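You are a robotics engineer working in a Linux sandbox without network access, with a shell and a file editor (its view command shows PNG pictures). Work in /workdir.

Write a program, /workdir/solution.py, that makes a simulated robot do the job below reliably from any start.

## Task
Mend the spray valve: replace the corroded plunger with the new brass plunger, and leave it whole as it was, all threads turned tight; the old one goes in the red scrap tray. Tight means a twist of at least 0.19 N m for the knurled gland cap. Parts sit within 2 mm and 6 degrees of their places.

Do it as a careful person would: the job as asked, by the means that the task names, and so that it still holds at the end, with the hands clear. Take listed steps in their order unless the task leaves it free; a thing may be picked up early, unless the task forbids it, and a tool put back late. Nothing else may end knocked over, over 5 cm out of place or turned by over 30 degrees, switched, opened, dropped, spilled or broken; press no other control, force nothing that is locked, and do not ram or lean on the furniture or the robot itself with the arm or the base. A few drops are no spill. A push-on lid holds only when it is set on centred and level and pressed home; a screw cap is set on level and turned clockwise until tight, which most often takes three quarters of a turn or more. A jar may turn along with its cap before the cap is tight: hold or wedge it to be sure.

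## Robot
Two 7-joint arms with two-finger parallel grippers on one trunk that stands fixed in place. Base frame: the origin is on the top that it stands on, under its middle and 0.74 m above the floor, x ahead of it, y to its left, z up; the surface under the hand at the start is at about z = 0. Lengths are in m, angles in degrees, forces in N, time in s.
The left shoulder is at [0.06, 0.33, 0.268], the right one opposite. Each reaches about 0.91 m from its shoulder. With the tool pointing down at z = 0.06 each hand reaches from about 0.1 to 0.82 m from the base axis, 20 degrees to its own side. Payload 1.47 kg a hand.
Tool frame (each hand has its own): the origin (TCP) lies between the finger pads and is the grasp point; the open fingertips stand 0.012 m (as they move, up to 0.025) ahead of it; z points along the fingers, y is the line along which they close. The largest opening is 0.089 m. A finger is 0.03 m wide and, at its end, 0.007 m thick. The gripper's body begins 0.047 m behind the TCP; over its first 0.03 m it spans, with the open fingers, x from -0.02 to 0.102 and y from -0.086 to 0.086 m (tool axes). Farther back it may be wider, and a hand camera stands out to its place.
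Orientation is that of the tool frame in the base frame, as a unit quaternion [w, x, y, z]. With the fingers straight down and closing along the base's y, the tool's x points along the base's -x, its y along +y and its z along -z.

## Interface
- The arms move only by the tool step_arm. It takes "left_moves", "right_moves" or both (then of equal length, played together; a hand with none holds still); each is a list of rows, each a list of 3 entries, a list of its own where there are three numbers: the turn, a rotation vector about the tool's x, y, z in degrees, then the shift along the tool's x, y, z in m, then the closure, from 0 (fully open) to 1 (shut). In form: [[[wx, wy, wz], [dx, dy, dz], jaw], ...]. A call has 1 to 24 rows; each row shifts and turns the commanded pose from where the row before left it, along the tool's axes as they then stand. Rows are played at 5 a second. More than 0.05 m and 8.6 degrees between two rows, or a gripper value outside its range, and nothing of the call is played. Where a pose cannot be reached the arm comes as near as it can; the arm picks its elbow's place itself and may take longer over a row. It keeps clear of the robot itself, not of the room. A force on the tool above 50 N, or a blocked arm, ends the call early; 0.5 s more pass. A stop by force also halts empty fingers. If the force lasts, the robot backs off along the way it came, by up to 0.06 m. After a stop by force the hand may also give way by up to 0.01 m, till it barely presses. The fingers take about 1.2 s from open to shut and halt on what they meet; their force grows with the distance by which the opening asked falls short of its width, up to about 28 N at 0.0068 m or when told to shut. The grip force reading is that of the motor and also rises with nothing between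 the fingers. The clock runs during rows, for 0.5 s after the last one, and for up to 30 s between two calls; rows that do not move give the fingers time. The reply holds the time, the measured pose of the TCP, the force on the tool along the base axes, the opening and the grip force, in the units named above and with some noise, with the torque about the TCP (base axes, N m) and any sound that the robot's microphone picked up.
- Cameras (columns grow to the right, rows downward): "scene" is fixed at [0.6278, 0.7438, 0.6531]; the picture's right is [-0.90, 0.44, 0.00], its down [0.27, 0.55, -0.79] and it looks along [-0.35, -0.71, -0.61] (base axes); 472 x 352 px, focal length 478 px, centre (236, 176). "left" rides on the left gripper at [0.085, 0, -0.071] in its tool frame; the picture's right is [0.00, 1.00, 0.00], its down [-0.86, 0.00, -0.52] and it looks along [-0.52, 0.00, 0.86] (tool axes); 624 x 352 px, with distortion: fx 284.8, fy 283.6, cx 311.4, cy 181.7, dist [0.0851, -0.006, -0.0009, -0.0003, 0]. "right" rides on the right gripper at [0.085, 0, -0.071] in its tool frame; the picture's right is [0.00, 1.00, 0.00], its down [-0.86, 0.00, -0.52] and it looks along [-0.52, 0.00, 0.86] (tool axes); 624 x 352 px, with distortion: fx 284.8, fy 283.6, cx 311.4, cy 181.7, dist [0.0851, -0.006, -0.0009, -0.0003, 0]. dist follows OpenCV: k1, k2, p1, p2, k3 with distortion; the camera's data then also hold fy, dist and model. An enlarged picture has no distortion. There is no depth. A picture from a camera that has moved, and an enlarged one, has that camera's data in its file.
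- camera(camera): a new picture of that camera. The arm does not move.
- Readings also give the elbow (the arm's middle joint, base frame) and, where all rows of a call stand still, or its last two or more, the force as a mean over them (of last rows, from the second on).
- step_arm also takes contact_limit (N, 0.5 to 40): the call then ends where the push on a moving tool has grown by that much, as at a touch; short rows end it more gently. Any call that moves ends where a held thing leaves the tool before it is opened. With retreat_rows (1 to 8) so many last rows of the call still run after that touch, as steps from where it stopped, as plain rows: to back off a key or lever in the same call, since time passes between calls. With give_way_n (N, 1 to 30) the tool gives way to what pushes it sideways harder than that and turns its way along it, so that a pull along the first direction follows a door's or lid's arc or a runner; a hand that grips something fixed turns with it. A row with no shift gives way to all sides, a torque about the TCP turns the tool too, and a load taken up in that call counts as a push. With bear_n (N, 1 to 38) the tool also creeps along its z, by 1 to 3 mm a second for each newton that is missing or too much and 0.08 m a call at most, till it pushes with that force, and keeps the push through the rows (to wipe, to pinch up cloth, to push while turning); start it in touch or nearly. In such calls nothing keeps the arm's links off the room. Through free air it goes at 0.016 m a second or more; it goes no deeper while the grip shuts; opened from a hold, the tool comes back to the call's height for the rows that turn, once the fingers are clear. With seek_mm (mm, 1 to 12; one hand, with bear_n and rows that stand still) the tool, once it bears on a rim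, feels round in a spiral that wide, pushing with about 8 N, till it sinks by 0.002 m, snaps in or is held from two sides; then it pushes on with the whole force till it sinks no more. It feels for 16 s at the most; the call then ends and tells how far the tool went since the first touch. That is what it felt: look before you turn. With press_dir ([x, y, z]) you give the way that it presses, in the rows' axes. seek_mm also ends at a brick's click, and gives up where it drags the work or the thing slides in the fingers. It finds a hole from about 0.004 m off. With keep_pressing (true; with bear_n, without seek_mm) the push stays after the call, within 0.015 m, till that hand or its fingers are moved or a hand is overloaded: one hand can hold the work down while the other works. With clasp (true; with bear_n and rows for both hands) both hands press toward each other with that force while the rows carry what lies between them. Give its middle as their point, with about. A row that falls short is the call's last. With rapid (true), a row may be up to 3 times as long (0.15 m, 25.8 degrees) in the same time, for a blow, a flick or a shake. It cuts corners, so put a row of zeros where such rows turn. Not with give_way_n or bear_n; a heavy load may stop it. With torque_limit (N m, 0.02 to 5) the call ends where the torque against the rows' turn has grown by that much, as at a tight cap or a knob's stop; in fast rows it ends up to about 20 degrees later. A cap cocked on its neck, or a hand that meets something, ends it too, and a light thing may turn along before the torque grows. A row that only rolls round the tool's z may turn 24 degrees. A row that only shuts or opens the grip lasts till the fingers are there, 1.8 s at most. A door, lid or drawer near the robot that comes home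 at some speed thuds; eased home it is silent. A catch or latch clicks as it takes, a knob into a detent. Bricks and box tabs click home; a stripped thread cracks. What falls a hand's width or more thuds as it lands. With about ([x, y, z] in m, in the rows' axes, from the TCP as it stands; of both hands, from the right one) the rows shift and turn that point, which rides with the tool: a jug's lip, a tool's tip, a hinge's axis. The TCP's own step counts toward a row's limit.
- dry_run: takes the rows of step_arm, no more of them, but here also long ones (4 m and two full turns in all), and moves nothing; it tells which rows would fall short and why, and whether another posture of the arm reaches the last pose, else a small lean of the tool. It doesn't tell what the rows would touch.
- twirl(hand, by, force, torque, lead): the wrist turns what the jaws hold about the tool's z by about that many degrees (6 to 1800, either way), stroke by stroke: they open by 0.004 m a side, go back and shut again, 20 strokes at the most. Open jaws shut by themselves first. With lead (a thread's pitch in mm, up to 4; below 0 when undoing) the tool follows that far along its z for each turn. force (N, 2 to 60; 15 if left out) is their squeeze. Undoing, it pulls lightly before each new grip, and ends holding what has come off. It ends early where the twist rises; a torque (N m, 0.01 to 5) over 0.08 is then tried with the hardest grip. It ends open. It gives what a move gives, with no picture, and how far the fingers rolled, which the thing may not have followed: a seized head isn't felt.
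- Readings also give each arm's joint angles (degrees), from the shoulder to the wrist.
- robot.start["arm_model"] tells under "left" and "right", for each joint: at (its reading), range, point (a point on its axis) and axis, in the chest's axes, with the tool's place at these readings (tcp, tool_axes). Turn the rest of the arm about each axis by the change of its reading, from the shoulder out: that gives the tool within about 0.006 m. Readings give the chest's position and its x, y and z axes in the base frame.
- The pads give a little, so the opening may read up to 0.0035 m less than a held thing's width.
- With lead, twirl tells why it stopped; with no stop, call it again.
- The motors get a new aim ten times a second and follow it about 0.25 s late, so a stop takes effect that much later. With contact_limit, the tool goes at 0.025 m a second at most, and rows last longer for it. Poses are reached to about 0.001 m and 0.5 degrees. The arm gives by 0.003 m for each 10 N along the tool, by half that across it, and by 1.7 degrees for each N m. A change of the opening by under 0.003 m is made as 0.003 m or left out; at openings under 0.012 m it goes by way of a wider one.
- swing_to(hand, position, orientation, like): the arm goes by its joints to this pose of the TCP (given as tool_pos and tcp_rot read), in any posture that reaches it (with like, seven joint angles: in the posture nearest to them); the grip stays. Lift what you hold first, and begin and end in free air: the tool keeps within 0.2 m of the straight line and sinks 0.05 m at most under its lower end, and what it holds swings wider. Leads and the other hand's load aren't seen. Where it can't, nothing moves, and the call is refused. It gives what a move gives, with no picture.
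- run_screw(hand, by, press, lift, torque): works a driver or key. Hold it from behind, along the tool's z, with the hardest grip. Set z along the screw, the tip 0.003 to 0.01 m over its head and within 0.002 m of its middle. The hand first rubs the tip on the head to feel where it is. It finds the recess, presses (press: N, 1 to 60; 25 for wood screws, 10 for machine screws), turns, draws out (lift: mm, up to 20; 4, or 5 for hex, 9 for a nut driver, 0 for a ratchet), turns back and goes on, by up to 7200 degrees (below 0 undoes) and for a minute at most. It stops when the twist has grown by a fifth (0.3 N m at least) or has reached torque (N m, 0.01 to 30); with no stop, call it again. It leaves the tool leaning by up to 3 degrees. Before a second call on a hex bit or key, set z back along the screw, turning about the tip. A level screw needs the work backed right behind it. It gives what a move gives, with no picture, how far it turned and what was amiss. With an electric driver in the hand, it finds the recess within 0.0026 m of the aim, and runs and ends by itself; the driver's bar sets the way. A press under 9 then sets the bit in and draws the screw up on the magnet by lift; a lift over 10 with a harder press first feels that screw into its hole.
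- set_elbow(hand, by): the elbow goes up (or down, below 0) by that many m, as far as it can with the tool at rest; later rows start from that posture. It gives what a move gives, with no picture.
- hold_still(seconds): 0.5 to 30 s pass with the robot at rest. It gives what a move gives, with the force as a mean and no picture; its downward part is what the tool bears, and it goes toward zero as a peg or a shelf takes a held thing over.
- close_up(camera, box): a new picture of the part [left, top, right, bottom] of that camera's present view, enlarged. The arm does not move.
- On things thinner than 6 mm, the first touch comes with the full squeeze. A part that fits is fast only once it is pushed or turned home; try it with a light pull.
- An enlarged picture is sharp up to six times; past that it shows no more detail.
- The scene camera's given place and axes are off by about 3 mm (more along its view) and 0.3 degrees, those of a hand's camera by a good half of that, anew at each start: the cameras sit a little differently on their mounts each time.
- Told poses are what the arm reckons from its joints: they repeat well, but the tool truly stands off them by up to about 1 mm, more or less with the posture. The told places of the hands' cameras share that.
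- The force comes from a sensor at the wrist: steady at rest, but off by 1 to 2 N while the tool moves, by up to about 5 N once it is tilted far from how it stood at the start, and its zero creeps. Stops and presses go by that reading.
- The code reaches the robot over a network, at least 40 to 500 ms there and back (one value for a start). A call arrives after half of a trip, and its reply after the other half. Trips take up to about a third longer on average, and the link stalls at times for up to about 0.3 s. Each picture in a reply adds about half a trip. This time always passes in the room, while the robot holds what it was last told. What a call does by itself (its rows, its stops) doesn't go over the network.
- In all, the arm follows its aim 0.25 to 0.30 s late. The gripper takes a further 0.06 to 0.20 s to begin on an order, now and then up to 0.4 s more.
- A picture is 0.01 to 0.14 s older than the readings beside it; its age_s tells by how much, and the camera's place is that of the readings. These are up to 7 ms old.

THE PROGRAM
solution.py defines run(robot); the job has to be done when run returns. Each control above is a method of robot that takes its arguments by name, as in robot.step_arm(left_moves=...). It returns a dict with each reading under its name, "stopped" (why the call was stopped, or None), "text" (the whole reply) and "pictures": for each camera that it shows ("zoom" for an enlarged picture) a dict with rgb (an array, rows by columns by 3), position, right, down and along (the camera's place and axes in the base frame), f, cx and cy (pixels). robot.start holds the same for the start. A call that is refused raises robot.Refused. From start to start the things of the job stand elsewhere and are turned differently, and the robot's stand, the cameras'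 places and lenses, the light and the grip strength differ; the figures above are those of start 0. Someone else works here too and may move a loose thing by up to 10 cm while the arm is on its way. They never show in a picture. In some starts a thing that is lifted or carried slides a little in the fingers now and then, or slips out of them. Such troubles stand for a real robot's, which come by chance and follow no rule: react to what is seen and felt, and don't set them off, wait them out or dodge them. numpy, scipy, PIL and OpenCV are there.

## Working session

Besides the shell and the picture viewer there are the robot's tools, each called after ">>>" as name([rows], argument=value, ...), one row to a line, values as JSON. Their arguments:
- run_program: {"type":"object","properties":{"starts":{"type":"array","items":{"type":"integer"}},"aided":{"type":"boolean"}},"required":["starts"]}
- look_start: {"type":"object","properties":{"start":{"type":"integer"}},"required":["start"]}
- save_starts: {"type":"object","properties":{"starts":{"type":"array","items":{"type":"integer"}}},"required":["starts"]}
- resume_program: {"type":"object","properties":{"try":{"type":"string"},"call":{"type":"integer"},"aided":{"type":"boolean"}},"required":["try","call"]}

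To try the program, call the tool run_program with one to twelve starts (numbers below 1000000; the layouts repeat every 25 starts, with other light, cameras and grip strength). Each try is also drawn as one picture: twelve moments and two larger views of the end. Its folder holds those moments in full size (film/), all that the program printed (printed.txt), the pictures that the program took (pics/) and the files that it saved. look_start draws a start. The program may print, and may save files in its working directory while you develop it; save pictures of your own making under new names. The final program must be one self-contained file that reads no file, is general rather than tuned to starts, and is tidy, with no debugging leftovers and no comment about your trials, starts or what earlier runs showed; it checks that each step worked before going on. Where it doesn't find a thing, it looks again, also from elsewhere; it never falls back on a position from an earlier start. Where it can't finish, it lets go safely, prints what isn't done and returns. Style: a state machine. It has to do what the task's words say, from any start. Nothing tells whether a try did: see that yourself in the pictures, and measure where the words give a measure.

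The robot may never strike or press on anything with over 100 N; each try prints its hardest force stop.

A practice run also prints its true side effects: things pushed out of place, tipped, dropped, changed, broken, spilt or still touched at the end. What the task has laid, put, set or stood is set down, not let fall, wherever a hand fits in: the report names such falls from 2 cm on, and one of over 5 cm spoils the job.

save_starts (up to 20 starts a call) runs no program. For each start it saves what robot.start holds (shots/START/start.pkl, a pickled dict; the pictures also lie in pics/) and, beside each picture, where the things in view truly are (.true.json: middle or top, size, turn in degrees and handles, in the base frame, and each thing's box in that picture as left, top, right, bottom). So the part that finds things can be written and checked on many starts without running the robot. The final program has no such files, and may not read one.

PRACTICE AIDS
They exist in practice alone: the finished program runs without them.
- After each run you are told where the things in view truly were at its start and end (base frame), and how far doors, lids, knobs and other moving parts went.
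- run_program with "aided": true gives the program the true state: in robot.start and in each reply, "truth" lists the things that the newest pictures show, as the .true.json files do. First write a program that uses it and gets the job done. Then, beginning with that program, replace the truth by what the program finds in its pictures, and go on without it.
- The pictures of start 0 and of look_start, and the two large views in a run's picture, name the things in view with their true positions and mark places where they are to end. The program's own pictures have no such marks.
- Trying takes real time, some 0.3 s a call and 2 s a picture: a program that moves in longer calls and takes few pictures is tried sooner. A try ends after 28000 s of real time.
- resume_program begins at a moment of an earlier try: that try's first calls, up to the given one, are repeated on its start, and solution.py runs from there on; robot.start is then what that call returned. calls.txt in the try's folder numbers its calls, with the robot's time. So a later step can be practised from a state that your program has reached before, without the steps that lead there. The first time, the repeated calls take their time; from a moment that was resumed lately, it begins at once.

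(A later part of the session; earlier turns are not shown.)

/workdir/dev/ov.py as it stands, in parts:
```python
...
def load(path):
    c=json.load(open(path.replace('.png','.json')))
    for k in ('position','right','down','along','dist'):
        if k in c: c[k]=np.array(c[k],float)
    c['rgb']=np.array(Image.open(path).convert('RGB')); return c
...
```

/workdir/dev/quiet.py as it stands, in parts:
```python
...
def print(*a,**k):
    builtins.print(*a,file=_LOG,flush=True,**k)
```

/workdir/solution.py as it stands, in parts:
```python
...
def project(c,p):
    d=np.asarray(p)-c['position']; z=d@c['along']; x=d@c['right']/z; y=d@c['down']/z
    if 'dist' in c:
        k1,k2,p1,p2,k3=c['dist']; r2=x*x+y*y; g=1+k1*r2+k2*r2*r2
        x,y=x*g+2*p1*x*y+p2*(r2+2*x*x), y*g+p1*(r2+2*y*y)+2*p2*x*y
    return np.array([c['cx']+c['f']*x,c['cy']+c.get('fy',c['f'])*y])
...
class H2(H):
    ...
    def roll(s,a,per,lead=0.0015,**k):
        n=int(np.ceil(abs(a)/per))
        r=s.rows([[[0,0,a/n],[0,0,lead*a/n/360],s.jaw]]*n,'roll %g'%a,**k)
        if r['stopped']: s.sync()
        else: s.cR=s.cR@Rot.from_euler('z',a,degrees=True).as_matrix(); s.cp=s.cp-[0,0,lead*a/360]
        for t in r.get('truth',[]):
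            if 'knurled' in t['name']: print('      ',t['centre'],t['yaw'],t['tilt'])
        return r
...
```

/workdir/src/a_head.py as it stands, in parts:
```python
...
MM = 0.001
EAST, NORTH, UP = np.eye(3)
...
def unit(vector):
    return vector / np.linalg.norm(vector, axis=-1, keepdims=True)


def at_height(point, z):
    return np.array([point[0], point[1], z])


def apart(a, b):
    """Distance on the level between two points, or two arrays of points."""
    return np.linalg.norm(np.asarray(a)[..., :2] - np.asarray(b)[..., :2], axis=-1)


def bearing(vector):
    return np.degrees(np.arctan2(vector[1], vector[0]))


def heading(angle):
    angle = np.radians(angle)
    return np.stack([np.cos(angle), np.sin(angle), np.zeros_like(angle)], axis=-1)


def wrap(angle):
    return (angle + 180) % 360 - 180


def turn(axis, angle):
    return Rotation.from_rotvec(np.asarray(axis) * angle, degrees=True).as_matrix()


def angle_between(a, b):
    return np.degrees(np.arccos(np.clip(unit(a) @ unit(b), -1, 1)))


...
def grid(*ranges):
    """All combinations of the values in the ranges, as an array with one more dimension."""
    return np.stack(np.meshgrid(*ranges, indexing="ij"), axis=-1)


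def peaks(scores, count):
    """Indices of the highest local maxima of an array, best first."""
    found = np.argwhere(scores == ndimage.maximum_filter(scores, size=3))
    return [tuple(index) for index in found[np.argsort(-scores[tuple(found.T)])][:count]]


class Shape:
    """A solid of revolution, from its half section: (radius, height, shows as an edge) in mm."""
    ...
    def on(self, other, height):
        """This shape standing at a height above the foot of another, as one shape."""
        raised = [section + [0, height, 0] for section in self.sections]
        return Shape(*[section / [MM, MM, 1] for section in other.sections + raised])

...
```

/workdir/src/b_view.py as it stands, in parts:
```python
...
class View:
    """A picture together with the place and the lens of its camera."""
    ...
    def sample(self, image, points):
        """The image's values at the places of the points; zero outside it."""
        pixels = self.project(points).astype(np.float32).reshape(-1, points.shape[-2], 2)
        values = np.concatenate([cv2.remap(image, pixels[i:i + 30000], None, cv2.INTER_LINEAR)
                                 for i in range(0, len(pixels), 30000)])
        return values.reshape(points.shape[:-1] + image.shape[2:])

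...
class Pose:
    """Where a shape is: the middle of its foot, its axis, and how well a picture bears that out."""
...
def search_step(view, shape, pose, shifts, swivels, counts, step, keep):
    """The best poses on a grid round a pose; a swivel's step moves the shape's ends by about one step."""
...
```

```bash
cd /workdir && cat > src/c_things.py <<'E'
# ---------------------------------------------------------------- the things of the job

@dataclass(frozen=True, eq=False)
class Part:
    name: str
    shape: Shape
    width: float    # where the fingers take it
    grip: float     # height of the TCP over its foot
    seat: float     # height of its foot on the valve
    colour: str


PLUNGER = Shape([(0, 0, 0), (8, 0, 1), (8, 10, 1), (3.75, 10, 0), (3.75, 61, 0), (2.75, 62, 1), (0, 62, 0)])
OLD = Part("corroded plunger", PLUNGER, 0.0075, 0.054, 0.070, "green")
NEW = Part("new brass plunger", PLUNGER, 0.0075, 0.054, 0.070, "brass")
SPRING = Part("return spring", Shape([(5.2, 0.5, 0), (6.8, 0.5, 1), (6.8, 21.5, 1), (5.2, 21.5, 1)]),
              0.014, 0.032, 0.080, "grey")
BUSH = Part("gland bush", Shape([(4.2, 0, 0), (9.5, 0, 1), (9.5, 9, 1), (5.2, 9, 1), (4.2, 8, 0)]),
            0.019, 0.0275, 0.102, "grey")
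GLAND = Part("knurled gland cap",
             Shape([(13.5, 0, 0), (16.2, 0, 1), (16.2, 17, 0), (17.5, 17, 0), (17.5, 42.5, 1), (16.2, 43.7, 1),
                    (4.3, 43.7, 1), (4.3, 41, 0), (13.5, 41, 0)]),
             0.036, 0.046, 0.072, "grey")
CAP = Part("blue push cap",
           Shape([(0, 0, 0), (11, 0, 1), (11, 14, 0), (10.2, 15.5, 0), (7.8, 16.8, 0), (4, 17.7, 0), (0, 18, 0)]),
           0.022, 0.0275, 0.120, "blue")
BODY = Shape([(0, 50, 0), (17, 50, 0), (17, 69.6, 1), (15.5, 71.5, 1), (12.8, 71.5, 0), (12.8, 81.3, 1),
              (12, 82, 0), (9.2, 82, 1), (8.2, 81, 1), (8.2, 70, 0), (0, 70, 0)])

WORN = (OLD, SPRING, BUSH, GLAND, CAP)
MENDED = (NEW, SPRING, BUSH, GLAND, CAP)

THREAD_PITCH = 1.5 * MM
THREAD_LENGTH = 6.5 * MM
TRAY_FLOOR, TRAY_RIM = 0.004, 0.014
TRAY_SIZES = {"yellow": (0.20, 0.23), "red": (0.13, 0.16)}
WORK_AREA = ((-0.05, 0.80), (-0.70, 0.70))


def stack_shape(parts):
    """The valve's neck with these parts on it."""
    shape = BODY
    for part in parts:
        shape = part.shape.on(shape, part.seat)
    return shape


@dataclass
class Tray:
    centre: np.ndarray
    yaw: float
    size: tuple
    score: float

    def points(self, local):
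        return self.centre + local @ np.array([heading(self.yaw), heading(self.yaw + 90)])

    def margin(self, points):
        """How far points lie inside the rim."""
        local = (points - self.centre) @ np.array([heading(self.yaw), heading(self.yaw + 90)]).T
        return (np.divide(self.size, 2) - np.abs(local)).min(axis=-1)

    def rim(self):
        corners = np.array([(-1, -1), (1, -1), (1, 1), (-1, 1), (-1, -1)]) * np.divide(self.size, 2)
        return self.points(np.vstack([np.linspace(a, b, 24) for a, b in zip(corners, corners[1:])]))


# ---------------------------------------------------------------- finding things by colour

def white_balance(pictures):
    """Channel gains that make the prevailing near-grey of a camera's pictures grey."""
    pixels = np.vstack([picture["rgb"][::3, ::3].reshape(-1, 3) for picture in pictures]).astype(float)
    pixels = np.log(pixels[(pixels.min(axis=1) > 45) & (pixels.max(axis=1) < 245)])
    tints = pixels - pixels.mean(axis=1, keepdims=True)
    tint = np.zeros(3)
    for tolerance in (0.35, 0.2, 0.12):
        near = tints[np.linalg.norm(tints - tint, axis=1) < tolerance]
        tint = np.median(near, axis=0) if len(near) else tint
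    return np.exp(-tint)


def colour_mask(view, colour):
    """How surely each pixel has the named colour, from 0 to 1."""
    red, green, blue = np.moveaxis(np.log(cv2.GaussianBlur(view.rgb, (0, 0), 0.7) + 8), -1, 0)
    warm, sunny = red - green, green - blue
    margin = {
        "blue": lambda: np.minimum(-sunny - 0.30, blue - red - 0.45),
        "yellow": lambda: np.minimum(sunny - 0.45, np.minimum(0.42 - warm, warm + 0.1)),
        "red": lambda: np.minimum(warm - 0.5, warm - 1.5 * sunny - 0.35),
        "green": lambda: np.minimum(-warm - 0.10, sunny + 0.05),
        "brass": lambda: np.minimum(warm - 0.22, sunny - 0.35),
        "grey": lambda: 0.35 - np.hypot(warm, sunny),
    }[colour]()
    return np.clip(0.5 + margin / 0.12, 0, 1).astype(np.float32)


def floor_grid(area, cell, z):
    return grid(*[np.arange(low, high, cell) for low, high in area], [z])[:, :, 0]


def find_tray(views, colour, area=WORK_AREA, cell=3 * MM):
    """The place where a tray's rectangle best covers its colour in the views."""
    floor = floor_grid(area, cell, 0.011)
    coloured, seen = np.zeros(floor.shape[:2], np.float32), np.zeros(floor.shape[:2], np.float32)
    for view in views:
        coloured = np.maximum(coloured, view.sample(colour_mask(view, colour), floor))
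        seen = np.maximum(seen, view.sample((view.rgb.max(axis=2) > 70).astype(np.float32), floor))
    evidence = coloured - 0.3 * seen * (1 - coloured)
    size = TRAY_SIZES[colour]
    reach = int(np.hypot(*size) / 2 / cell) + 8
    offsets = grid(*[cell * np.arange(-reach, reach + 1)] * 2, [0])[:, :, 0]
    best = Tray(np.zeros(3), 0.0, size, 0.0)
    for yaw in np.arange(0.0, 180, 2):
        margin = Tray(np.zeros(3), yaw, size, 0).margin(offsets)
        inside, border = margin > 0, (margin <= 0) & (margin > -0.018)
        scores = cv2.filter2D(evidence, -1, inside / inside.sum(), borderType=cv2.BORDER_CONSTANT)
        scores -= cv2.filter2D(coloured, -1, border / border.sum(), borderType=cv2.BORDER_CONSTANT)
        index = np.unravel_index(scores.argmax(), scores.shape)
        if scores[index] > best.score:
            best = Tray(at_height(floor[index], TRAY_FLOOR), yaw, size, float(scores[index]))
    return best


def find_valve(views, capped, area=WORK_AREA, cell=4 * MM):
    """The likeliest place of the valve's axis, by the blue ring round its base and by the blue cap."""
    floor = floor_grid(area, cell, 0.0)
    circle = heading(np.arange(0.0, 360, 15))
    total = np.zeros(floor.shape[:2])
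    for view in views:
        blue = colour_mask(view, "blue")
        wide = cv2.dilate(blue, np.ones((3, 3), np.uint8))

        def share(mask, radius, z, spokes=circle):
            return view.sample(mask, floor[:, :, None] + radius * spokes + z * UP).mean(axis=-1)

        score = share(wide, 0.036, 0.024) - share(blue, 0.060, 0.010, circle[::2]) - share(blue, 0.012, 0.05, circle[::4])
        if capped:
            score = np.minimum(2 * score, score + 0.5 * share(wide, 0.005, 0.131, circle[::6]))
        total += np.maximum(score, 0)
    index = np.unravel_index(total.argmax(), total.shape)
    return Pose(floor[index], score=float(total[index]))


E
cat > dev/t3.py <<'E'
exec(open('/workdir/dev/tl.py').read()); exec(open('/workdir/src/c_things.py').read())
for s in range(25):
    T={}
    for f in glob.glob(f'/workdir/shots/{s}/pics/*.true.json'):
        for t in json.load(open(f))['things']: T[t['name']]=t
    st=pickle.load(open(f'/workdir/shots/{s}/start.pkl','rb'))
    vs=[View(p,white_balance([p])) for p in st['pictures'].values()]
    t0=time.time(); out=[]
    for c,n in (('yellow','yellow parts tray'),('red','red scrap tray')):
        t=find_tray(vs,c); out.append('%s %.2f err %s dyaw %s'%(c,t.score,round(1000*apart(t.centre,T[n]['centre'])) if n in T else t.centre[:2], round((t.yaw-T[n]['yaw']+90)%180-90) if n in T else ''))
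    t1=time.time(); v=find_valve(vs,True)
    print(s,*out,'valve %.2f err %.0f'%(v.score,1000*apart(v.foot,T['blue push cap']['centre'])),'t %.1f %.1f'%(t1-t0,time.time()-t1),sep=' | ')
E
python3 dev/t3.py
```

```text
0 | yellow 0.82 err [0.526 0.341] dyaw  | red 0.84 err 6 dyaw 1 | valve 3.46 err 3 | t 6.0 2.8
1 | yellow 0.85 err 2 dyaw 1 | red 0.83 err 14 dyaw -1 | valve 3.20 err 3 | t 5.7 2.9
2 | yellow 0.84 err 3 dyaw 1 | red 0.95 err 3 dyaw -1 | valve 2.31 err 2 | t 4.8 2.0
3 | yellow 0.86 err 2 dyaw 0 | red 0.82 err [ 0.169 -0.031] dyaw  | valve 2.57 err 3 | t 4.9 2.3
4 | yellow 0.74 err 2 dyaw 1 | red 0.87 err 1 dyaw -2 | valve 2.51 err 4 | t 5.9 2.6
5 | yellow 0.85 err 4 dyaw 1 | red 0.94 err 9 dyaw 1 | valve 1.48 err 1 | t 4.7 1.9
6 | yellow 0.77 err 2 dyaw -1 | red 0.94 err 4 dyaw 1 | valve 2.55 err 4 | t 4.1 1.9
7 | yellow 0.77 err 32 dyaw -90 | red 0.67 err 6 dyaw 4 | valve 2.90 err 2 | t 4.3 1.8
8 | yellow 0.88 err 2 dyaw 0 | red 0.94 err 2 dyaw 1 | valve 3.12 err 1 | t 4.6 2.1
9 | yellow 0.86 err 3 dyaw 1 | red 0.79 err [ 0.175 -0.025] dyaw  | valve 3.46 err 2 | t 4.3 2.6
10 | yellow 0.90 err 2 dyaw 0 | red 0.56 err 24 dyaw 83 | valve 3.57 err 3 | t 4.7 2.2
11 | yellow 0.38 err 22 dyaw 87 | red 0.88 err 6 dyaw -2 | valve 1.62 err 4 | t 5.2 2.3
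12 | yellow 0.89 err 4 dyaw 0 | red 0.88 err 4 dyaw -2 | valve 2.31 err 5 | t 5.5 2.5
13 | yellow 0.84 err 3 dyaw 1 | red 0.88 err 5 dyaw -1 | valve 3.56 err 3 | t 5.8 2.3
14 | yellow 0.82 err 2 dyaw 2 | red 0.81 err [ 0.1   -0.094] dyaw  | valve 1.08 err 6 | t 5.8 2.9
15 | yellow 0.86 err 5 dyaw 1 | red 0.93 err 5 dyaw 0 | valve 3.01 err 2 | t 5.1 2.2
16 | yellow 0.87 err 4 dyaw -1 | red 0.89 err 4 dyaw -2 | valve 1.47 err 9 | t 5.5 2.2
17 | yellow 0.91 err 3 dyaw 0 | red 0.90 err 0 dyaw 2 | valve 3.42 err 2 | t 4.4 2.1
18 | yellow 0.88 err 2 dyaw 0 | red 0.95 err [ 0.166 -0.034] dyaw  | valve 3.03 err 3 | t 4.9 2.0
19 | yellow 0.93 err 4 dyaw 1 | red 0.87 err [ 0.172 -0.016] dyaw  | valve 2.35 err 2 | t 5.4 2.2
20 | yellow 0.80 err 9 dyaw 0 | red 0.76 err 7 dyaw -2 | valve 2.90 err 3 | t 4.6 1.9
21 | yellow 0.87 err [0.25  0.386] dyaw  | red 0.75 err 6 dyaw 0 | valve 1.12 err 4 | t 4.2 2.6
22 | yellow 0.83 err 7 dyaw 0 | red 0.77 err 7 dyaw 2 | valve 3.05 err 4 | t 5.5 2.4
23 | yellow 0.91 err 2 dyaw 0 | red 0.82 err [ 0.172 -0.022] dyaw  | valve 2.75 err 3 | t 5.5 2.7
24 | yellow 0.83 err 4 dyaw -1 | red 0.88 err 1 dyaw 2 | valve 1.25 err 9 | t 5.5 2.4
```

```bash
cd /workdir && python3 - <<'E'
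s=open('src/c_things.py').read()
i=s.index('def floor_grid')
s=s[:i]+'''def floor_grid(area, cell, z):
    return grid(*[np.arange(low, high, cell) for low, high in area], [z])[:, :, 0]


def area_round(point, reach):
    return [(middle - reach, middle + reach) for middle in point[:2]]


def kernel_offsets(reach, cell):
    steps = cell * np.arange(-int(reach / cell), int(reach / cell) + 1)
    return grid(steps, steps, [0])[:, :, 0]


def mean_over(image, kernel):
    return cv2.filter2D(image, -1, kernel / kernel.sum(), borderType=cv2.BORDER_CONSTANT)


def find_tray(views, colour, cell=3 * MM):
    """The place where a tray's rectangle best covers its colour in the views."""
    size = TRAY_SIZES[colour]
    masks = [colour_mask(view, colour) for view in views]

    def coloured_on(floor):
        return np.max([view.sample(mask, floor) for view, mask in zip(views, masks)], axis=0)

    floor = floor_grid(WORK_AREA, 0.01, 0.011)
    densest = floor[peaks(ndimage.gaussian_filter(coloured_on(floor), 4), 1)[0]]
    floor = floor_grid(area_round(densest, 0.24), cell, 0.011)
    coloured = coloured_on(floor)
    seen = np.max([view.sample((view.rgb.max(axis=2) > 70).astype(np.float32), floor) for view in views], axis=0)
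    evidence = coloured - 0.3 * seen * (1 - coloured)
    offsets = kernel_offsets(np.hypot(*size) / 2 + 0.02, cell)
    best = Tray(np.zeros(3), 0.0, size, 0.0)
    for yaw in np.arange(0.0, 180, 2):
        margin = Tray(np.zeros(3), yaw, size, 0).margin(offsets)
        scores = mean_over(evidence, margin > 0) - mean_over(coloured, (margin <= 0) & (margin > -0.018))
        index = np.unravel_index(scores.argmax(), scores.shape)
        if scores[index] > best.score:
            best = Tray(at_height(floor[index], TRAY_FLOOR), yaw, size, float(scores[index]))
    return best


def find_valve(views, capped, area=WORK_AREA, cell=2 * MM):
    """The likeliest place of the valve's axis, by the blue ring round its base and by the blue cap."""
    floor = floor_grid(area, cell, 0.0)
    radii = apart(kernel_offsets(0.07, cell), np.zeros(2))
    total = np.zeros(floor.shape[:2])
    for view in views:
        blue = colour_mask(view, "blue")
        wide = cv2.dilate(blue, np.ones((3, 3), np.uint8))
        score = mean_over(view.sample(wide, floor + 0.024 * UP), np.abs(radii - 0.036) < 0.002)
        score -= mean_over(view.sample(blue, floor + 0.024 * UP), (radii < 0.02) | (np.abs(radii - 0.06) < 0.004))
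        if capped:
            score += np.minimum(score, 0.5 * mean_over(view.sample(wide, floor + 0.131 * UP), radii < 0.008))
        total += np.maximum(score, 0)
    index = np.unravel_index(total.argmax(), total.shape)
    return Pose(floor[index], score=float(total[index]))


'''
open('src/c_things.py','w').write(s)
E
python3 dev/t3.py | cut -c1-150; python3 - <<'E'
import pickle,numpy as np
st=pickle.load(open('/workdir/shots/3/start.pkl','rb'))
print(st.keys()); print(st['arm_model']['right']); print({k:v for k,v in st['pictures']['right'].items() if k!='rgb'}); print(st['right_tool_pos'],st['right_tcp_rot'])
E
```

```text
0 | yellow 0.82 err [0.527 0.34 ] dyaw  | red 0.84 err 5 dyaw 1 | valve 3.50 err 1 | t 1.7 1.1
1 | yellow 0.85 err 1 dyaw 1 | red 0.83 err 17 dyaw -1 | valve 3.26 err 2 | t 1.9 1.1
2 | yellow 0.84 err 2 dyaw 1 | red 0.95 err 4 dyaw -1 | valve 2.62 err 2 | t 1.8 1.2
3 | yellow 0.86 err 2 dyaw 0 | red 0.82 err [ 0.168 -0.031] dyaw  | valve 2.76 err 3 | t 2.2 1.0
4 | yellow 0.74 err 1 dyaw 1 | red 0.88 err 0 dyaw -2 | valve 2.55 err 2 | t 1.8 0.9
5 | yellow 0.84 err 6 dyaw 1 | red 0.94 err 9 dyaw -1 | valve 1.40 err 3 | t 2.0 0.9
6 | yellow 0.77 err 3 dyaw -1 | red 0.95 err 6 dyaw 1 | valve 2.68 err 1 | t 2.1 0.9
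7 | yellow 0.77 err 32 dyaw -90 | red 0.67 err 6 dyaw 4 | valve 2.64 err 4 | t 2.1 0.9
8 | yellow 0.88 err 2 dyaw 0 | red 0.93 err 3 dyaw -1 | valve 3.22 err 1 | t 2.1 0.8
9 | yellow 0.86 err 2 dyaw 1 | red 0.80 err [ 0.174 -0.027] dyaw  | valve 3.44 err 2 | t 1.7 0.9
10 | yellow 0.89 err 1 dyaw 0 | red 0.56 err 25 dyaw 81 | valve 3.57 err 1 | t 1.6 0.8
11 | yellow 0.38 err 22 dyaw 89 | red 0.88 err 7 dyaw -2 | valve 1.63 err 3 | t 2.1 0.9
12 | yellow 0.89 err 4 dyaw 0 | red 0.89 err 5 dyaw -2 | valve 2.46 err 3 | t 2.1 0.8
13 | yellow 0.84 err 1 dyaw 1 | red 0.88 err 3 dyaw -1 | valve 3.51 err 1 | t 1.4 0.7
14 | yellow 0.82 err 4 dyaw 2 | red 0.81 err [ 0.1   -0.094] dyaw  | valve 1.07 err 8 | t 1.5 0.7
15 | yellow 0.86 err 5 dyaw 1 | red 0.94 err 4 dyaw 0 | valve 3.02 err 2 | t 1.6 0.7
16 | yellow 0.87 err 3 dyaw -1 | red 0.89 err 5 dyaw -2 | valve 1.74 err 5 | t 1.6 0.7
17 | yellow 0.92 err 1 dyaw 0 | red 0.90 err 0 dyaw 2 | valve 3.48 err 1 | t 1.8 0.8
18 | yellow 0.88 err 2 dyaw 0 | red 0.94 err [ 0.167 -0.036] dyaw  | valve 3.13 err 4 | t 2.4 0.9
19 | yellow 0.94 err 2 dyaw 1 | red 0.87 err [ 0.173 -0.016] dyaw  | valve 2.27 err 0 | t 1.7 0.6
20 | yellow 0.80 err 9 dyaw 0 | red 0.75 err 5 dyaw -2 | valve 2.94 err 4 | t 1.6 0.7
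21 | yellow 0.88 err [0.25  0.387] dyaw  | red 0.74 err 6 dyaw 0 | valve 1.11 err 6 | t 1.5 0.7
22 | yellow 0.84 err 7 dyaw 0 | red 0.77 err 7 dyaw 2 | valve 3.10 err 4 | t 1.8 0.8
23 | yellow 0.91 err 1 dyaw 0 | red 0.81 err [ 0.173 -0.02 ] dyaw  | valve 2.69 err 3 | t 1.8 0.7
24 | yellow 0.83 err 5 dyaw -1 | red 0.87 err 3 dyaw 2 | valve 1.33 err 7 | t 1.8 0.7
dict_keys(['stopped', 'text', 'clock', 'left_tool_pos', 'left_tcp_rot', 'left_force', 'left_torque', 'left_opening', 'left_gripper_force', 'left_joint angles', 'left_elbow', 'right_tool_pos', 'right_tcp_rot', 'right_force', 'right_torque', 'right_opening', 'right_gripper_force', 'right_joint angles', 'right_elbow', 'chest position', 'chest axes', 'pictures', 'arm_model'])
{'at': [30.1, 1.26, 4.19, 93.47, -0.01, 85.36, -145.76], 'range': [[-175.0, 175.0], [-116.0, 118.0], [-175.0, 175.0], [-3.0, 181.0], [-175.0, 175.0], [-95.0, 178.0], [-175.0, 175.0]], 'point': [[0.06, -0.33, 0.0], [0.06, -0.33, 0.0], [0.0656, -0.3268, 0.293], [0.109, -0.2972, 0.2918], [0.3963, -0.1014, 0.3408], [0.3963, -0.1014, 0.3408], [0.4589, -0.0585, 0.2437]], 'axis': [[0.0, 0.0, 1.0], [-0.5015, 0.8651, 0.0], [0.0191, 0.0111, 0.9998], [-0.5633, 0.8262, 0.0016], [0.8233, 0.5615, -0.0824], [-0.5634, 0.8262, 0.0014], [-0.002, 0.0003, -1.0]], 'slides': [False, False, False, False, False, False, False], 'tcp': [0.4586, -0.0585, 0.0939], 'tool_axes': [[-1.0, -0.0009, 0.002], [-0.0009, 1.0, 0.0003], [-0.002, 0.0003, -1.0]]}
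{'position': array([ 0.3735, -0.059 ,  0.4324]), 'right': array([-1.7e-03,  1.0e+00,  1.0e-04]), 'down': array([0.8564, 0.0014, 0.5164]), 'along': array([ 0.5164,  0.001 , -0.8564]), 'f': 284.8, 'cx': 311.4, 'cy': 181.7, 'fy': 283.6, 'dist': array([ 0.0851, -0.006 , -0.0009, -0.0003,  0.    ]), 'model': 'radial', 'age_s': 0.043}
[0.4585, -0.0582, 0.3619] [-0.001, -0.001, 1.0, 0.0]
```

```bash
cd /workdir && cat > src/d_hand.py <<'E'
# ---------------------------------------------------------------- the robot

FINGER_LEAD = 0.0254    # of the fingertips before the TCP, at small openings
FULL_OPENING = 0.089
SQUEEZE = 0.007
TWIST_LIMIT = 128       # of the wrist's roll, either side of its middle
REACH = (0.205, 0.69)


class Hitch(Exception):
    """A step did not go as it should."""


@dataclass(frozen=True, eq=False)
class Aim:
    """A pose of the tool with its fingers closing on the level; yaw is the side on which the camera rides."""
    position: np.ndarray
    yaw: float
    pitch: float = 0.0

    @property
    def rotation(self):
        return turn(UP, self.yaw) @ np.diag([1.0, -1, -1]) @ turn(NORTH, self.pitch)

    def at(self, z):
        return Aim(at_height(self.position, z), self.yaw, self.pitch)

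    def raised(self, by):
        return self.at(self.position[2] + by)

    def towards(self, other, share):
        return Aim(*[a + (b - a) * share for a, b in zip((self.position, self.yaw, self.pitch),
                                                         (other.position, other.yaw, other.pitch))])


class Arm:
    """The kinematics of one arm."""

    def __init__(self, start, side):
        model = start["arm_model"][side]
        chest, axes = np.array(start["chest position"]), np.array(start["chest axes"])
        self.readings = np.array(model["at"])
        self.points, self.axes = chest + model["point"] @ axes, unit(model["axis"] @ axes)
        self.tcp, self.tool = chest + model["tcp"] @ axes, (model["tool_axes"] @ axes).T
        self.base = at_height(self.points[0], 0)

    def forward(self, angles):
        rotation, shift, points, axes = np.eye(3), np.zeros(3), [], []
        for point, axis, angle in zip(self.points, self.axes, angles - self.readings):
            points.append(rotation @ point + shift)
            axes.append(rotation @ axis)
            joint = turn(axis, angle)
            shift, rotation = shift + rotation @ (point - joint @ point), rotation @ joint
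        return rotation @ self.tcp + shift, rotation @ self.tool, np.array(points), np.array(axes)

    def upright_posture(self, aim):
        """Joint angles that reach an aim with the elbow straight over the line from the shoulder."""
        angles = np.array([bearing(aim.position - self.base) * self.axes[0, 2], 0, 0, 60, 0, 60, 0])
        _, rotation, _, axes = self.forward(angles)
        angles[6] = wrap(aim.yaw - bearing(rotation[:, 0])) * np.sign(axes[6, 2])
        free = [0, 1, 3, 4, 5, 6]
        for _ in range(25):
            position, rotation, points, axes = self.forward(angles)
            error = np.r_[aim.position - position, 0.3 * Rotation.from_matrix(aim.rotation @ rotation.T).as_rotvec()]
            jacobian = np.vstack([np.cross(axes, position - points).T, 0.3 * axes.T])[:, free]
            change = np.degrees(np.linalg.solve(jacobian.T @ jacobian + 1e-4 * np.eye(6), jacobian.T @ error))
            angles[free] += change / max(1, np.abs(change).max() / 20)
        return wrap(angles)


class Hand:
    """One hand with its camera. It keeps track of the pose that it was last told."""

    def __init__(self, robot, side):
        self.robot, self.side, self.reading = robot, side, robot.start
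        self.arm = Arm(robot.start, side)
        self.width = FULL_OPENING
        self.aim = self.aim_at(self.position, bearing(self.rotation[:, 0]))
        self.told = self.position, self.rotation
        self.height_unsure = False
        self.first_picture = robot.start["pictures"][side]
        self.first_pose = self.position, self.rotation
        self.gains = white_balance([self.first_picture])
        self.camera_offset = np.zeros(3)

    def read(self, name):
        return np.array(self.reading[f"{self.side}_{name}"], float)

    @property
    def position(self):
        return self.read("tool_pos")

    @property
    def rotation(self):
        return Rotation.from_quat(np.roll(self.read("tcp_rot"), -1)).as_matrix()

    def azimuth(self, point):
        return bearing(point - self.arm.base)

    def aim_at(self, position, yaw, pitch=0.0):
        """An aim whose yaw is counted from the wrist's middle, so that no move rolls through its end stop."""
        return Aim(position, self.azimuth(position) + wrap(yaw - self.azimuth(position)), pitch)

    def aim_near(self, position):
        """An aim with the present yaw, as far as the wrist allows it."""
        azimuth = self.azimuth(position)
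        return Aim(position, azimuth + np.clip(self.aim.yaw - azimuth, -TWIST_LIMIT, TWIST_LIMIT))

    def reaches(self, points):
        distance = apart(points, self.arm.base)
        return (distance > REACH[0]) & (distance < REACH[1])

    def swing(self, aim):
        try:
            self.reading = self.robot.swing_to(
                hand=self.side, position=aim.position.tolist(),
                orientation=np.roll(Rotation.from_matrix(aim.rotation).as_quat(), 1).tolist(),
                like=self.arm.upright_posture(aim).tolist())
        except self.robot.Refused as refusal:
            raise Hitch(f"the arm finds no way: {refusal}") from refusal
        self.aim, self.told, self.height_unsure = aim, (aim.position, aim.rotation), False
        if self.reading["stopped"]:
            self.halted()
            raise Hitch(self.reading["stopped"])

    def halted(self):
        """Takes the measured pose for the told one, as the robot does after a stop."""
        rotation = self.rotation
        yaw = bearing(rotation[:, 1]) + 90
        self.told = self.position, rotation
        self.aim = Aim(self.position, self.aim.yaw + wrap(yaw - self.aim.yaw),
                       np.degrees(np.arctan2(rotation[2, 0], -rotation[2, 2])))

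    def path(self, aims, step, roll):
        path, last = [], self.aim
        for aim in aims:
            shift = np.linalg.norm(aim.position - last.position)
            turned = np.hypot(aim.yaw - last.yaw, aim.pitch - last.pitch)
            rolls_only = apart(aim.position, last.position) < 1e-9 and shift < 0.003 and aim.pitch == last.pitch == 0
            count = int(np.ceil(max(shift / step, turned / (roll if rolls_only else 8), 1e-9)))
            path += [last.towards(aim, (i + 1) / count) for i in range(count)]
            last = aim
        return path

    def play(self, path, limits):
        """Plays one call's rows; tells whether one of the limits ended it."""
        rows, (position, rotation) = [], self.told
        for aim in path:
            rows.append([Rotation.from_matrix(rotation.T @ aim.rotation).as_rotvec(degrees=True).round(5).tolist(),
                         (rotation.T @ (aim.position - position)).round(7).tolist(),
                         float(np.clip(1 - self.width / FULL_OPENING, 0, 1))])
            position, rotation = aim.position, aim.rotation
        self.reading = self.robot.step_arm(**{f"{self.side}_moves": rows}, **limits)
        stopped, start = self.reading["stopped"], self.aim
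        self.aim, self.told = path[-1], (position, rotation)
        if stopped and "contact_limit" in limits and "as was asked" in stopped:
            line = position - start.position
            self.aim = start.towards(path[-1], np.clip((self.position - start.position) @ line / (line @ line), 0, 1))
            self.told, self.height_unsure = (self.aim.position, self.aim.rotation), True
        elif stopped and "torque_limit" in limits and "torque" in stopped:
            self.aim = min([start] + path, key=lambda aim: angle_between(aim.rotation[:, 0], self.rotation[:, 0]))
            self.halted()
        elif stopped or np.linalg.norm(self.position - position) > 0.006:
            self.aim = min([start] + path, key=lambda aim: angle_between(aim.rotation[:, 0], self.rotation[:, 0]))
            self.halted()
            raise Hitch(stopped or "the arm fell short of its aim")
        return bool(stopped)

    def move(self, *aims, width=None, step=0.04, roll=23.5, **limits):
        """Moves along straight lines through the aims; tells whether one of the limits ended the move."""
        if width is not None:
            self.width = width
        path = self.path(aims, step, roll)
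        for i in range(0, len(path), 24):
            if self.play(path[i:i + 24], limits):
                return True
        if self.height_unsure and not limits and path[-1].position[2] > path[0].position[2]:
            self.aim, self.height_unsure = self.aim.at(self.position[2]), False
            self.told = self.aim.position, self.aim.rotation
        return False

    def set_opening(self, width):
        self.move(self.aim, width=max(width, 0))
        return float(self.read("opening"))

    def look(self):
        return View(self.robot.camera(camera=self.side)["pictures"][self.side], self.gains, self.camera_offset)

    def look_closely(self, points, margin):
        """An enlarged view of the points and of a margin round them."""
        first_position, first_rotation = self.first_pose
        as_at_first = first_position + (points - self.position) @ self.rotation @ first_rotation.T
        camera = View(self.first_picture)
        pixels = camera.project(as_at_first[:, None] + margin * grid(*[(-0.7, 0.7)] * 3).reshape(-1, 3)).reshape(-1, 2)
        low = np.clip(pixels.min(axis=0), 0, camera.size - 60)
        high = np.clip(pixels.max(axis=0), low + 60, camera.size)
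        reply = self.robot.close_up(camera=self.side, box=[int(value) for value in (*low, *high)])
        return View(reply["pictures"]["zoom"], self.gains, self.camera_offset)


E
cat > src/e_job.py <<'E'
# ---------------------------------------------------------------- the job

CRUISE = 0.150          # the lowest point of the hand and its load passes over everything at this height
SPARE_OPENING = 0.014
TIGHT = 0.28            # N m


def hand_clearance(places, yaws, tip_height, opening, obstacles):
    """The room between a hand that points down and the obstacles (x, y, radius, top), for each place and yaw."""
    offsets = obstacles[:, :2] - places[:, None, None, :2]
    along = (offsets * heading(yaws)[..., None, :2]).sum(axis=-1)
    across = np.abs((offsets * heading(yaws + 90)[..., None, :2]).sum(axis=-1))
    room = np.full(along.shape, 1.0)
    for height, back, front, side in ((-0.003, 0.015, 0.015, opening / 2 + 0.008),
                                      (0.016, 0.015, 0.015, opening / 2 + 0.017),
                                      (0.036, 0.020, 0.020, opening / 2 + 0.045),
                                      (0.066, 0.040, 0.105, 0.086)):
        gap = np.hypot(np.maximum(np.maximum(along - front, -back - along), 0), np.maximum(across - side, 0))
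        room = np.where(obstacles[:, 3] > tip_height + height, np.minimum(room, gap - obstacles[:, 2]), room)
    return room.min(axis=-1)


class Job:
    """A state machine: each state is a method that does one step and returns the next state."""

    def __init__(self, robot):
        self.robot = robot
        self.hands = [Hand(robot, side) for side in ("left", "right")]
        self.scene_gains = white_balance([robot.start["pictures"]["scene"]])
        self.hand = None
        self.valve = None
        self.trays = {}
        self.stack = list(WORN)
        self.loose = {}
        self.held = self.hold = None
        self.scrapped = False
        self.tight = False
        self.hitches = 0

    def run(self):
        state = self.survey
        while state:
            try:
                state = state()
            except Hitch as hitch:
                print(f"{state.__name__}: {hitch}")
                self.hitches += 1
                state = None

    # ------------------------------------------------------------ states

    def survey(self):
        """Finds the valve and the trays, picks the arm that serves them best and parks the other."""
        pictures = self.robot.start["pictures"]
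        views = [View(pictures["scene"], self.scene_gains)]
        views += [View(pictures[hand.side], hand.gains) for hand in self.hands]
        for twist in (None, 1, 0, -1):
            for hand in self.hands if twist is not None else ():
                self.park(hand, twist)
                views += [hand.look(), self.look_at_scene()]
            valve = find_valve(views, capped=True)
            self.trays = {colour: find_tray(views, colour) for colour in TRAY_SIZES}
            if valve.score > 0.9 and all(tray.score > 0.5 for tray in self.trays.values()):
                break
        else:
            raise Hitch("the valve or a tray is not to be seen")
        self.valve = valve.foot
        places = np.array([self.valve] + [tray.centre for tray in self.trays.values()])
        self.hand, idle = sorted(self.hands, key=lambda hand: apart(places, hand.arm.base).max())
        self.park(idle)
        return self.sight_valve

    def sight_valve(self):
        """Looks at the valve from three sides, which tells both its axis and how the camera truly sits."""
        hand = self.hand
        above = hand.aim_near(at_height(self.valve, 0.27))
        hand.swing(above)
        self.valve = find_valve([hand.look()], CAP in self.stack, area_round(self.valve, 0.15), MM).foot
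        azimuth = hand.azimuth(self.valve)
        side = np.sign(above.yaw - azimuth) or 1
        sightings, offsets = [], []
        for twist in (115, 0, -115):
            hand.move(Aim(at_height(self.valve, 0.185), azimuth + side * twist), width=0.05)
            guess = Pose(at_height(self.valve, CAP.seat))
            view = hand.look_closely(np.array([guess.foot, guess.at(CAP.shape.height)]), 0.03)
            pose = fit(view, CAP.shape, guess, 0.009)
            pose = fit(view, CAP.shape, pose, 0.003, shifts=(EAST, NORTH, unit(view.eye - pose.foot)))
            sightings.append(pose.foot - CAP.seat * UP)
            offsets.append(np.hstack([np.eye(3)[:, :2], -view.axes.T]))
        solution = np.linalg.lstsq(np.vstack(offsets), np.concatenate(sightings), rcond=None)[0]
        note("sight", solution, (np.vstack(offsets) @ solution - np.concatenate(sightings)) * 1000)
        self.valve = at_height(solution, 0)
        hand.camera_offset = hand.camera_offset + solution[2:]
        return self.choose

    def choose(self):
        if self.held:
            return self.put_on if self.held is self.wanted() else self.set_down
        if OLD in self.stack:
            return self.unscrew if self.stack[-1] is GLAND else self.take_off
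        if self.stack and self.stack[-1] is GLAND and not self.tight:
            return self.tighten
        return self.pick_up if self.wanted() or not self.scrapped else self.withdraw

    def take_off(self):
        part = self.stack[-1]
        self.approach_valve(self.hand.aim_near(self.valve).yaw, part)
        self.grasp(part, self.hand.aim_at(at_height(self.valve, part.seat + part.grip), self.hand.aim.yaw))
        return self.lift_off

    def unscrew(self):
        hand = self.hand
        azimuth = hand.azimuth(self.valve)
        self.approach_valve(azimuth - TWIST_LIMIT, GLAND)
        self.grasp(GLAND, Aim(at_height(self.valve, GLAND.seat + GLAND.grip), azimuth - TWIST_LIMIT))
        self.tight = False
        for stroke in range(12):
            self.stroke(azimuth + TWIST_LIMIT)
            if hand.aim.position[2] > GLAND.seat + GLAND.grip + 0.8 * THREAD_LENGTH:
                level = hand.aim
                if not hand.move(level.raised(0.005), step=0.002, contact_limit=5):
                    return self.lift_off
                hand.move(level)
            self.regrip(azimuth - TWIST_LIMIT)
        raise Hitch("the gland cap does not come off")

    def lift_off(self):
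        hand = self.hand
        clear = hand.aim.at(CRUISE + self.held.grip)
        if hand.move(hand.aim.raised(0.008), contact_limit=15):
            raise Hitch(f"the {self.held.name} is stuck")
        self.stack.pop()
        hand.move(clear)
        self.check_hold()
        self.check_valve()
        return self.choose

    def set_down(self):
        hand, part = self.hand, self.held
        colour = "red" if part is OLD else "yellow"
        place, yaw = self.free_place(self.trays[colour], part)
        self.travel(self.holding_aim(at_height(place, CRUISE), yaw))
        self.trays[colour] = find_tray([hand.look()], colour)
        note("tray", self.trays[colour])
        place, yaw = self.free_place(self.trays[colour], part)
        aim = self.holding_aim(place, yaw)
        hand.move(aim.at(0.075 + part.grip), aim.raised(0.02))
        hand.move(aim.raised(0.003), contact_limit=4)
        hand.move(aim.raised(-0.002), step=0.0015, contact_limit=2.5)
        self.release()
        self.loose[part] = Pose(place)
        hand.move(aim.at(place[2] + part.shape.height + 0.05))
        self.loose[part] = self.measure(part, self.loose[part])
        self.scrapped = self.scrapped or part is OLD
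        return self.choose

    def pick_up(self):
        hand = self.hand
        part = self.wanted() if self.scrapped else OLD
        if part not in self.loose:
            self.loose[part] = self.search(part)
        pose = self.loose[part]
        yaw = self.best_yaw(pose.foot, part)
        self.travel(Aim(pose.at(part.shape.height + 0.05), yaw), width=part.width + SPARE_OPENING)
        pose = self.loose[part] = self.measure(part, pose)
        self.grasp(part, Aim(pose.at(part.grip), yaw))
        del self.loose[part]
        hand.move(hand.aim.raised(0.02))
        self.check_hold()
        return self.choose

    def put_on(self):
        hand, part = self.hand, self.held
        yaw = hand.azimuth(self.valve) + TWIST_LIMIT if part is GLAND else hand.aim_near(self.valve).yaw
        self.travel(self.holding_aim(at_height(self.valve, CRUISE), yaw))
        self.check_valve()
        self.check_hold()
        seat = part.seat + THREAD_LENGTH * (part is GLAND)
        aim = self.holding_aim(at_height(self.valve, seat), yaw)
        entry = 0.082 if part is NEW else NEW.seat + PLUNGER.height
        hand.move(aim.raised(entry - seat + 0.006))
        hand.move(aim.raised(0.003), step=0.004, contact_limit=4)
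        hand.move(aim.raised(-0.004), step=0.0015, contact_limit=8 if part is CAP else 3)
        note("seated", part.name, (hand.position - aim.position) * 1000)
        if hand.position[2] > aim.position[2] + 0.002:
            raise Hitch(f"the {part.name} does not go home")
        self.stack.append(part)
        if part is GLAND:
            return self.tighten
        self.release()
        hand.move(hand.aim.at(0.185))
        self.check_valve()
        return self.choose

    def tighten(self):
        hand = self.hand
        azimuth = hand.azimuth(self.valve)
        for stroke in range(12):
            if self.stroke(azimuth - TWIST_LIMIT, roll=23.5 if stroke < 5 else 6, torque_limit=0.08):
                break
            self.regrip(azimuth + TWIST_LIMIT)
        self.regrip(azimuth + 60)
        for _ in range(40):
            self.stroke(hand.aim.yaw - 2)
            if abs(hand.read("torque")[2]) > TIGHT:
                self.tight = True
                break
        self.release()
        hand.move(hand.aim.at(0.185))
        self.check_valve()
        return self.choose

    def withdraw(self):
        self.hand.move(self.hand.aim.at(0.3), width=FULL_OPENING)
        self.hand.look()

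    # ------------------------------------------------------------ what is where

    def wanted(self):
        """The part that goes on the valve next, if any."""
        if OLD not in self.stack and len(self.stack) < len(MENDED):
            return MENDED[len(self.stack)]
        return None

    def look_at_scene(self):
        return View(self.robot.camera(camera="scene")["pictures"]["scene"], self.scene_gains)

    def measure(self, part, guess):
        view = self.hand.look_closely(np.array([guess.foot, guess.at(part.shape.height)]), part.shape.radius + 0.016)
        pose = fit(view, part.shape, guess, 0.012)
        note("measure", part.name, (pose.foot - guess.foot) * 1000, pose.score)
        return pose

    def check_valve(self):
        view = self.hand.look_closely(np.array([self.valve + 0.06 * UP, self.valve + 0.138 * UP]), 0.025)
        pose = fit(view, stack_shape(self.stack), Pose(self.valve), 0.004)
        note("valve", len(self.stack), (pose.foot - self.valve) * 1000, pose.score)

    def check_hold(self):
        hand, part = self.hand, self.held
        position, rotation = hand.position, hand.rotation
        guess = Pose(position + rotation @ self.hold.foot, rotation @ self.hold.axis)
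        view = hand.look_closely(np.array([guess.foot, guess.at(part.shape.height)]), part.shape.radius + 0.01)
        pose = fit(view, part.shape, guess, 0.005, shifts=rotation.T[[0, 2]], swivels=rotation.T[[1]])
        note("hold", part.name, ((pose.foot - position) @ rotation - self.hold.foot) * 1000, pose.axis @ rotation, pose.score)

    def search(self, part):
        hand, tray = self.hand, self.trays["yellow"]
        self.travel(hand.aim_near(at_height(tray.centre, 0.2)), width=FULL_OPENING)
        view = hand.look()
        tray = self.trays["yellow"] = find_tray([view], "yellow")
        tiles = tray.points(grid(*[np.arange(-0.08, 0.09, 0.04)] * 2).reshape(-1, 2))
        poses = [search_step(view, part.shape, Pose(tile), (EAST, NORTH), (), (12, 12), 2 * MM, 1)[0] for tile in tiles]
        poses = [fit(view, part.shape, pose, 0.002) for pose in poses if tray.margin(pose.foot) > 0.012]
        note("search", sorted(round(pose.score, 2) for pose in poses)[-5:])
        return max(poses, key=lambda pose: pose.score)

    def obstacles(self, but=None):
        """What stands in the hand's way, as rows of x, y, radius and top."""
        rows = [(0, 0, 0.06, 1), (*self.valve[:2], 0.02, 0.14), (*self.valve[:2], 0.06, 0.08)]
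        rows += [(*point[:2], 0.003, TRAY_RIM) for tray in self.trays.values() for point in tray.rim()]
        rows += [(*pose.foot[:2], part.shape.radius, pose.foot[2] + part.shape.height)
                 for part, pose in self.loose.items() if part is not but]
        tray = self.trays["yellow"]
        if NEW not in self.loose and NEW is not self.held and NEW not in self.stack:
            return np.array(rows)
        return np.array(rows)

    def clearances(self, places, part):
        """For each place the yaws that the wrist allows and the room that the hand has at each."""
        twists = np.linspace(-TWIST_LIMIT, TWIST_LIMIT, 27)
        yaws = np.array([self.hand.azimuth(place) + twists for place in places])
        tip_height = TRAY_FLOOR + part.grip - FINGER_LEAD
        room = hand_clearance(places, yaws, tip_height, part.width + SPARE_OPENING, self.obstacles(but=part))
        return yaws, np.minimum(room, 0.02) - 2e-5 * np.abs(yaws - self.hand.aim.yaw)

    def best_yaw(self, place, part):
        yaws, room = self.clearances(place[None], part)
        return yaws[0, room[0].argmax()]

    def free_place(self, tray, part):
        places = tray.points(grid(*[np.arange(-0.1, 0.105, 0.01)] * 2).reshape(-1, 2))
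        places = places[(tray.margin(places) > part.shape.radius + 0.022) & self.hand.reaches(places)]
        if not len(places):
            raise Hitch("the tray is out of reach")
        yaws, room = self.clearances(places, part)
        others = [pose.foot for other, pose in self.loose.items() if other is not part and tray.margin(pose.foot) > 0]
        spread = np.min([apart(places, other) for other in others], axis=0) if others else tray.margin(places)
        if part is not OLD and NEW in self.loose:
            middle = tray.centre
            toward = unit(self.loose[NEW].foot - middle)
            axis = max((heading(tray.yaw + 90), heading(tray.yaw - 90)), key=lambda v: v @ toward)
            spread = np.where((places - middle) @ axis > 0.025, -1, spread)
        best = (room.max(axis=1) + 0.2 * spread).argmax()
        note("place", part.name, places[best], room[best].max(), spread[best])
        return places[best], yaws[best, room[best].argmax()]

    # ------------------------------------------------------------ movements

    def park(self, hand, twist=1):
        """Draws a hand up and in, along the way that its arm already points."""
        azimuth = hand.azimuth(hand.aim.position)
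        twist *= np.clip(hand.aim.yaw - azimuth, -TWIST_LIMIT, TWIST_LIMIT)
        hand.swing(Aim(hand.arm.base + 0.27 * heading(azimuth) + 0.61 * UP, azimuth + twist))

    def travel(self, aim, width=None):
        """Goes up, over and down to an aim."""
        hand = self.hand
        level = CRUISE + (self.held.grip if self.held else FINGER_LEAD)
        if apart(aim.position, hand.aim.position) < 0.02:
            level = 0
        ends = [end.at(max(level, end.position[2])) for end in (hand.aim, aim)]
        hand.move(*ends, aim, width=width)

    def holding_aim(self, foot, yaw):
        """The aim at which the held part stands upright with its foot at a place."""
        pitch = np.degrees(np.arctan2(self.hold.axis[0], -self.hold.axis[2]))
        return Aim(foot - Aim(foot, yaw, pitch).rotation @ self.hold.foot, yaw, pitch)

    def approach_valve(self, yaw, part):
        self.travel(Aim(at_height(self.valve, 0.185), yaw), width=part.width + SPARE_OPENING)
        self.check_valve()

    def grasp(self, part, aim):
        hand = self.hand
        hand.move(aim.at(min(hand.aim.position[2], aim.position[2] - part.grip + part.shape.height + 0.031)))
        if hand.move(aim, contact_limit=5):
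            raise Hitch(f"the fingers met something on the way to the {part.name}")
        opening = hand.set_opening(part.width - SQUEEZE)
        note("grip", part.name, opening, hand.read("gripper_force"))
        if abs(opening - part.width) > 0.004:
            raise Hitch(f"the fingers missed the {part.name}")
        self.held, self.hold = part, Pose(part.grip * UP, -UP)

    def release(self):
        self.hand.set_opening(self.held.width + SPARE_OPENING)
        self.held = self.hold = None

    def stroke(self, yaw, **options):
        """Turns the gland cap along its thread."""
        aim = self.hand.aim
        return self.hand.move(Aim(aim.position + (yaw - aim.yaw) / 360 * THREAD_PITCH * UP, yaw), **options)

    def regrip(self, yaw):
        hand = self.hand
        hand.move(hand.aim, Aim(hand.aim.position, yaw), width=GLAND.width + 0.008)
        hand.set_opening(GLAND.width - SQUEEZE)


def run(robot):
    Job(robot).run()
E
python3 - <<'E'
s=open('/workdir/src/e_job.py').read()
s=s.replace('''        hand.camera_offset = hand.camera_offset + solution[2:]
        return self.choose
''','''        hand.camera_offset = hand.camera_offset + solution[2:]
        self.loose[NEW] = self.search(NEW)
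        return self.choose
''')
open('/workdir/src/e_job.py','w').write(s)
E
cat > dev/wrap.py <<'E'


# ================= development wrapper (not part of the final program)
import builtins, time as _time, traceback
np.set_printoptions(precision=4, suppress=True, linewidth=220)
_LOG = open('log.txt', 'w')
_T0 = _time.time()
def note(*a):
    builtins.print('  #', *[round(x, 4) if isinstance(x, float) else x for x in a], file=_LOG, flush=True)
def print(*a):
    builtins.print('!!', *a, file=_LOG, flush=True); builtins.print(*[str(x)[:160] for x in a])
class _Spy:
    def __init__(s, robot):
        s._r = robot; s.start = robot.start; s.Refused = robot.Refused; s.n = 0; s.last = {}; s.side = 'left'
        s._truth(robot.start)
    def _truth(s, r):
        for t in r.get('truth', []):
            if 'centre' not in t: continue
            v = (t['centre'], t['tilt'], t['yaw'])
            o = s.last.get(t['name'])
            if o is None or o[0] != v[0] or o[1] != v[1] or abs(wrap(o[2] - v[2])) > 3:
                builtins.print('      T', t['name'], *v, file=_LOG)
                s.last[t['name']] = v
    def __getattr__(s, name):
        f = getattr(s._r, name)
        def call(**k):
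            s.n += 1
            try: r = f(**k)
            except s.Refused as e:
                builtins.print(s.n, name, 'REFUSED', e, file=_LOG, flush=True); raise
            side = k.get('hand') or ('left' if 'left_moves' in k else 'right' if 'right_moves' in k else None)
            if side:
                rows = k.get(side + '_moves', [])
                ex = [l for l in r['text'].split('\n') if not l.startswith(('left_', 'right_', 'chest', 'clock')) and 'joints allow' not in l]
                builtins.print(s.n, name[:5], side[0], len(rows), {a: b for a, b in k.items() if not isinstance(b, list) and a != 'hand'} or '', 't%.1f/%.0f' % (r['clock'], _time.time() - _T0), r[side + '_tool_pos'], 'F', r[side + '_force'], 'T', r[side + '_torque'][2], 'op', r[side + '_opening'], r[side + '_gripper_force'], 'J', [round(j) for j in r[side + '_joint angles']], 'STOP' if r['stopped'] else '', ' '.join(ex)[:200], file=_LOG)
            else:
                builtins.print(s.n, name, k.get('camera', ''), file=_LOG)
            s._truth(r); _LOG.flush()
            return r
        return call
def _trace(name):
    f = getattr(Job, name)
    def g(self, *a, **k):
        builtins.print('==', name, self.held.name if self.held else '', len(self.stack), file=_LOG); return f(self, *a, **k)
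    g.__name__ = name; setattr(Job, name, g)
for _n in 'survey sight_valve take_off unscrew lift_off set_down pick_up put_on tighten withdraw recover inspect give_up right_part search'.split():
    if hasattr(Job, _n): _trace(_n)
_run = run
def run(robot):
    try: _run(_Spy(robot))
    except Exception:
        builtins.print(traceback.format_exc(), file=_LOG, flush=True); builtins.print(traceback.format_exc()[-600:])
E
cat > mk.sh <<'E'
#!/bin/bash
cd /workdir; cat src/[a-z]_*.py dev/wrap.py "$@" > solution.py; python3 -m pyflakes solution.py 2>/dev/null | head; python3 -c "import ast;ast.parse(open('solution.py').read())"; wc -l solution.py
E
chmod +x mk.sh; ./mk.sh
```

```text
982 solution.py
```

>>> run_program(starts=[1], aided=true)

```text
start 1: the program ran to its end; ended at 361 s after 219 calls; force stops 0; side effects: valve button is still touched; picture: runs/013_start1/film.png
truly, at the start (base frame, m): clamped spray head middle [0.349, 0.112, 0.041], turned -149.0 degrees; new brass plunger middle [0.534, 0.298, 0.035], turned -123.0 degrees; blue push cap middle [0.392, 0.138, 0.129], turned -149.0 degrees; knurled gland cap middle [0.392, 0.138, 0.094], turned -149.0 degrees; valve scrap top [0.17, -0.028, 0.004], turned -135.0 degrees; spray valve leaflet middle [0.534, -0.007, 0.133], turned -136.0 degrees; yellow parts tray middle [0.501, 0.367, 0.007], turned -123.0 degrees; red scrap tray middle [0.17, -0.028, 0.007], turned -135.0 degrees
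truly, at the end (base frame, m): clamped spray head middle [0.349, 0.112, 0.041], turned -149.0 degrees; new brass plunger middle [0.392, 0.137, 0.101], turned -122.0 degrees; blue push cap middle [0.395, 0.136, 0.141], turned -59.0 degrees; knurled gland cap middle [0.392, 0.138, 0.094], turned -31.0 degrees; corroded plunger middle [0.177, -0.035, 0.035], turned -149.0 degrees; valve scrap top [0.17, -0.028, 0.004], turned -135.0 degrees; spray valve leaflet middle [0.534, -0.007, 0.133], turned -136.0 degrees; yellow parts tray middle [0.501, 0.367, 0.007], turned -123.0 degrees; red scrap tray middle [0.17, -0.028, 0.007], turned -135.0 degrees
put_on: the blue push cap does not go home
```

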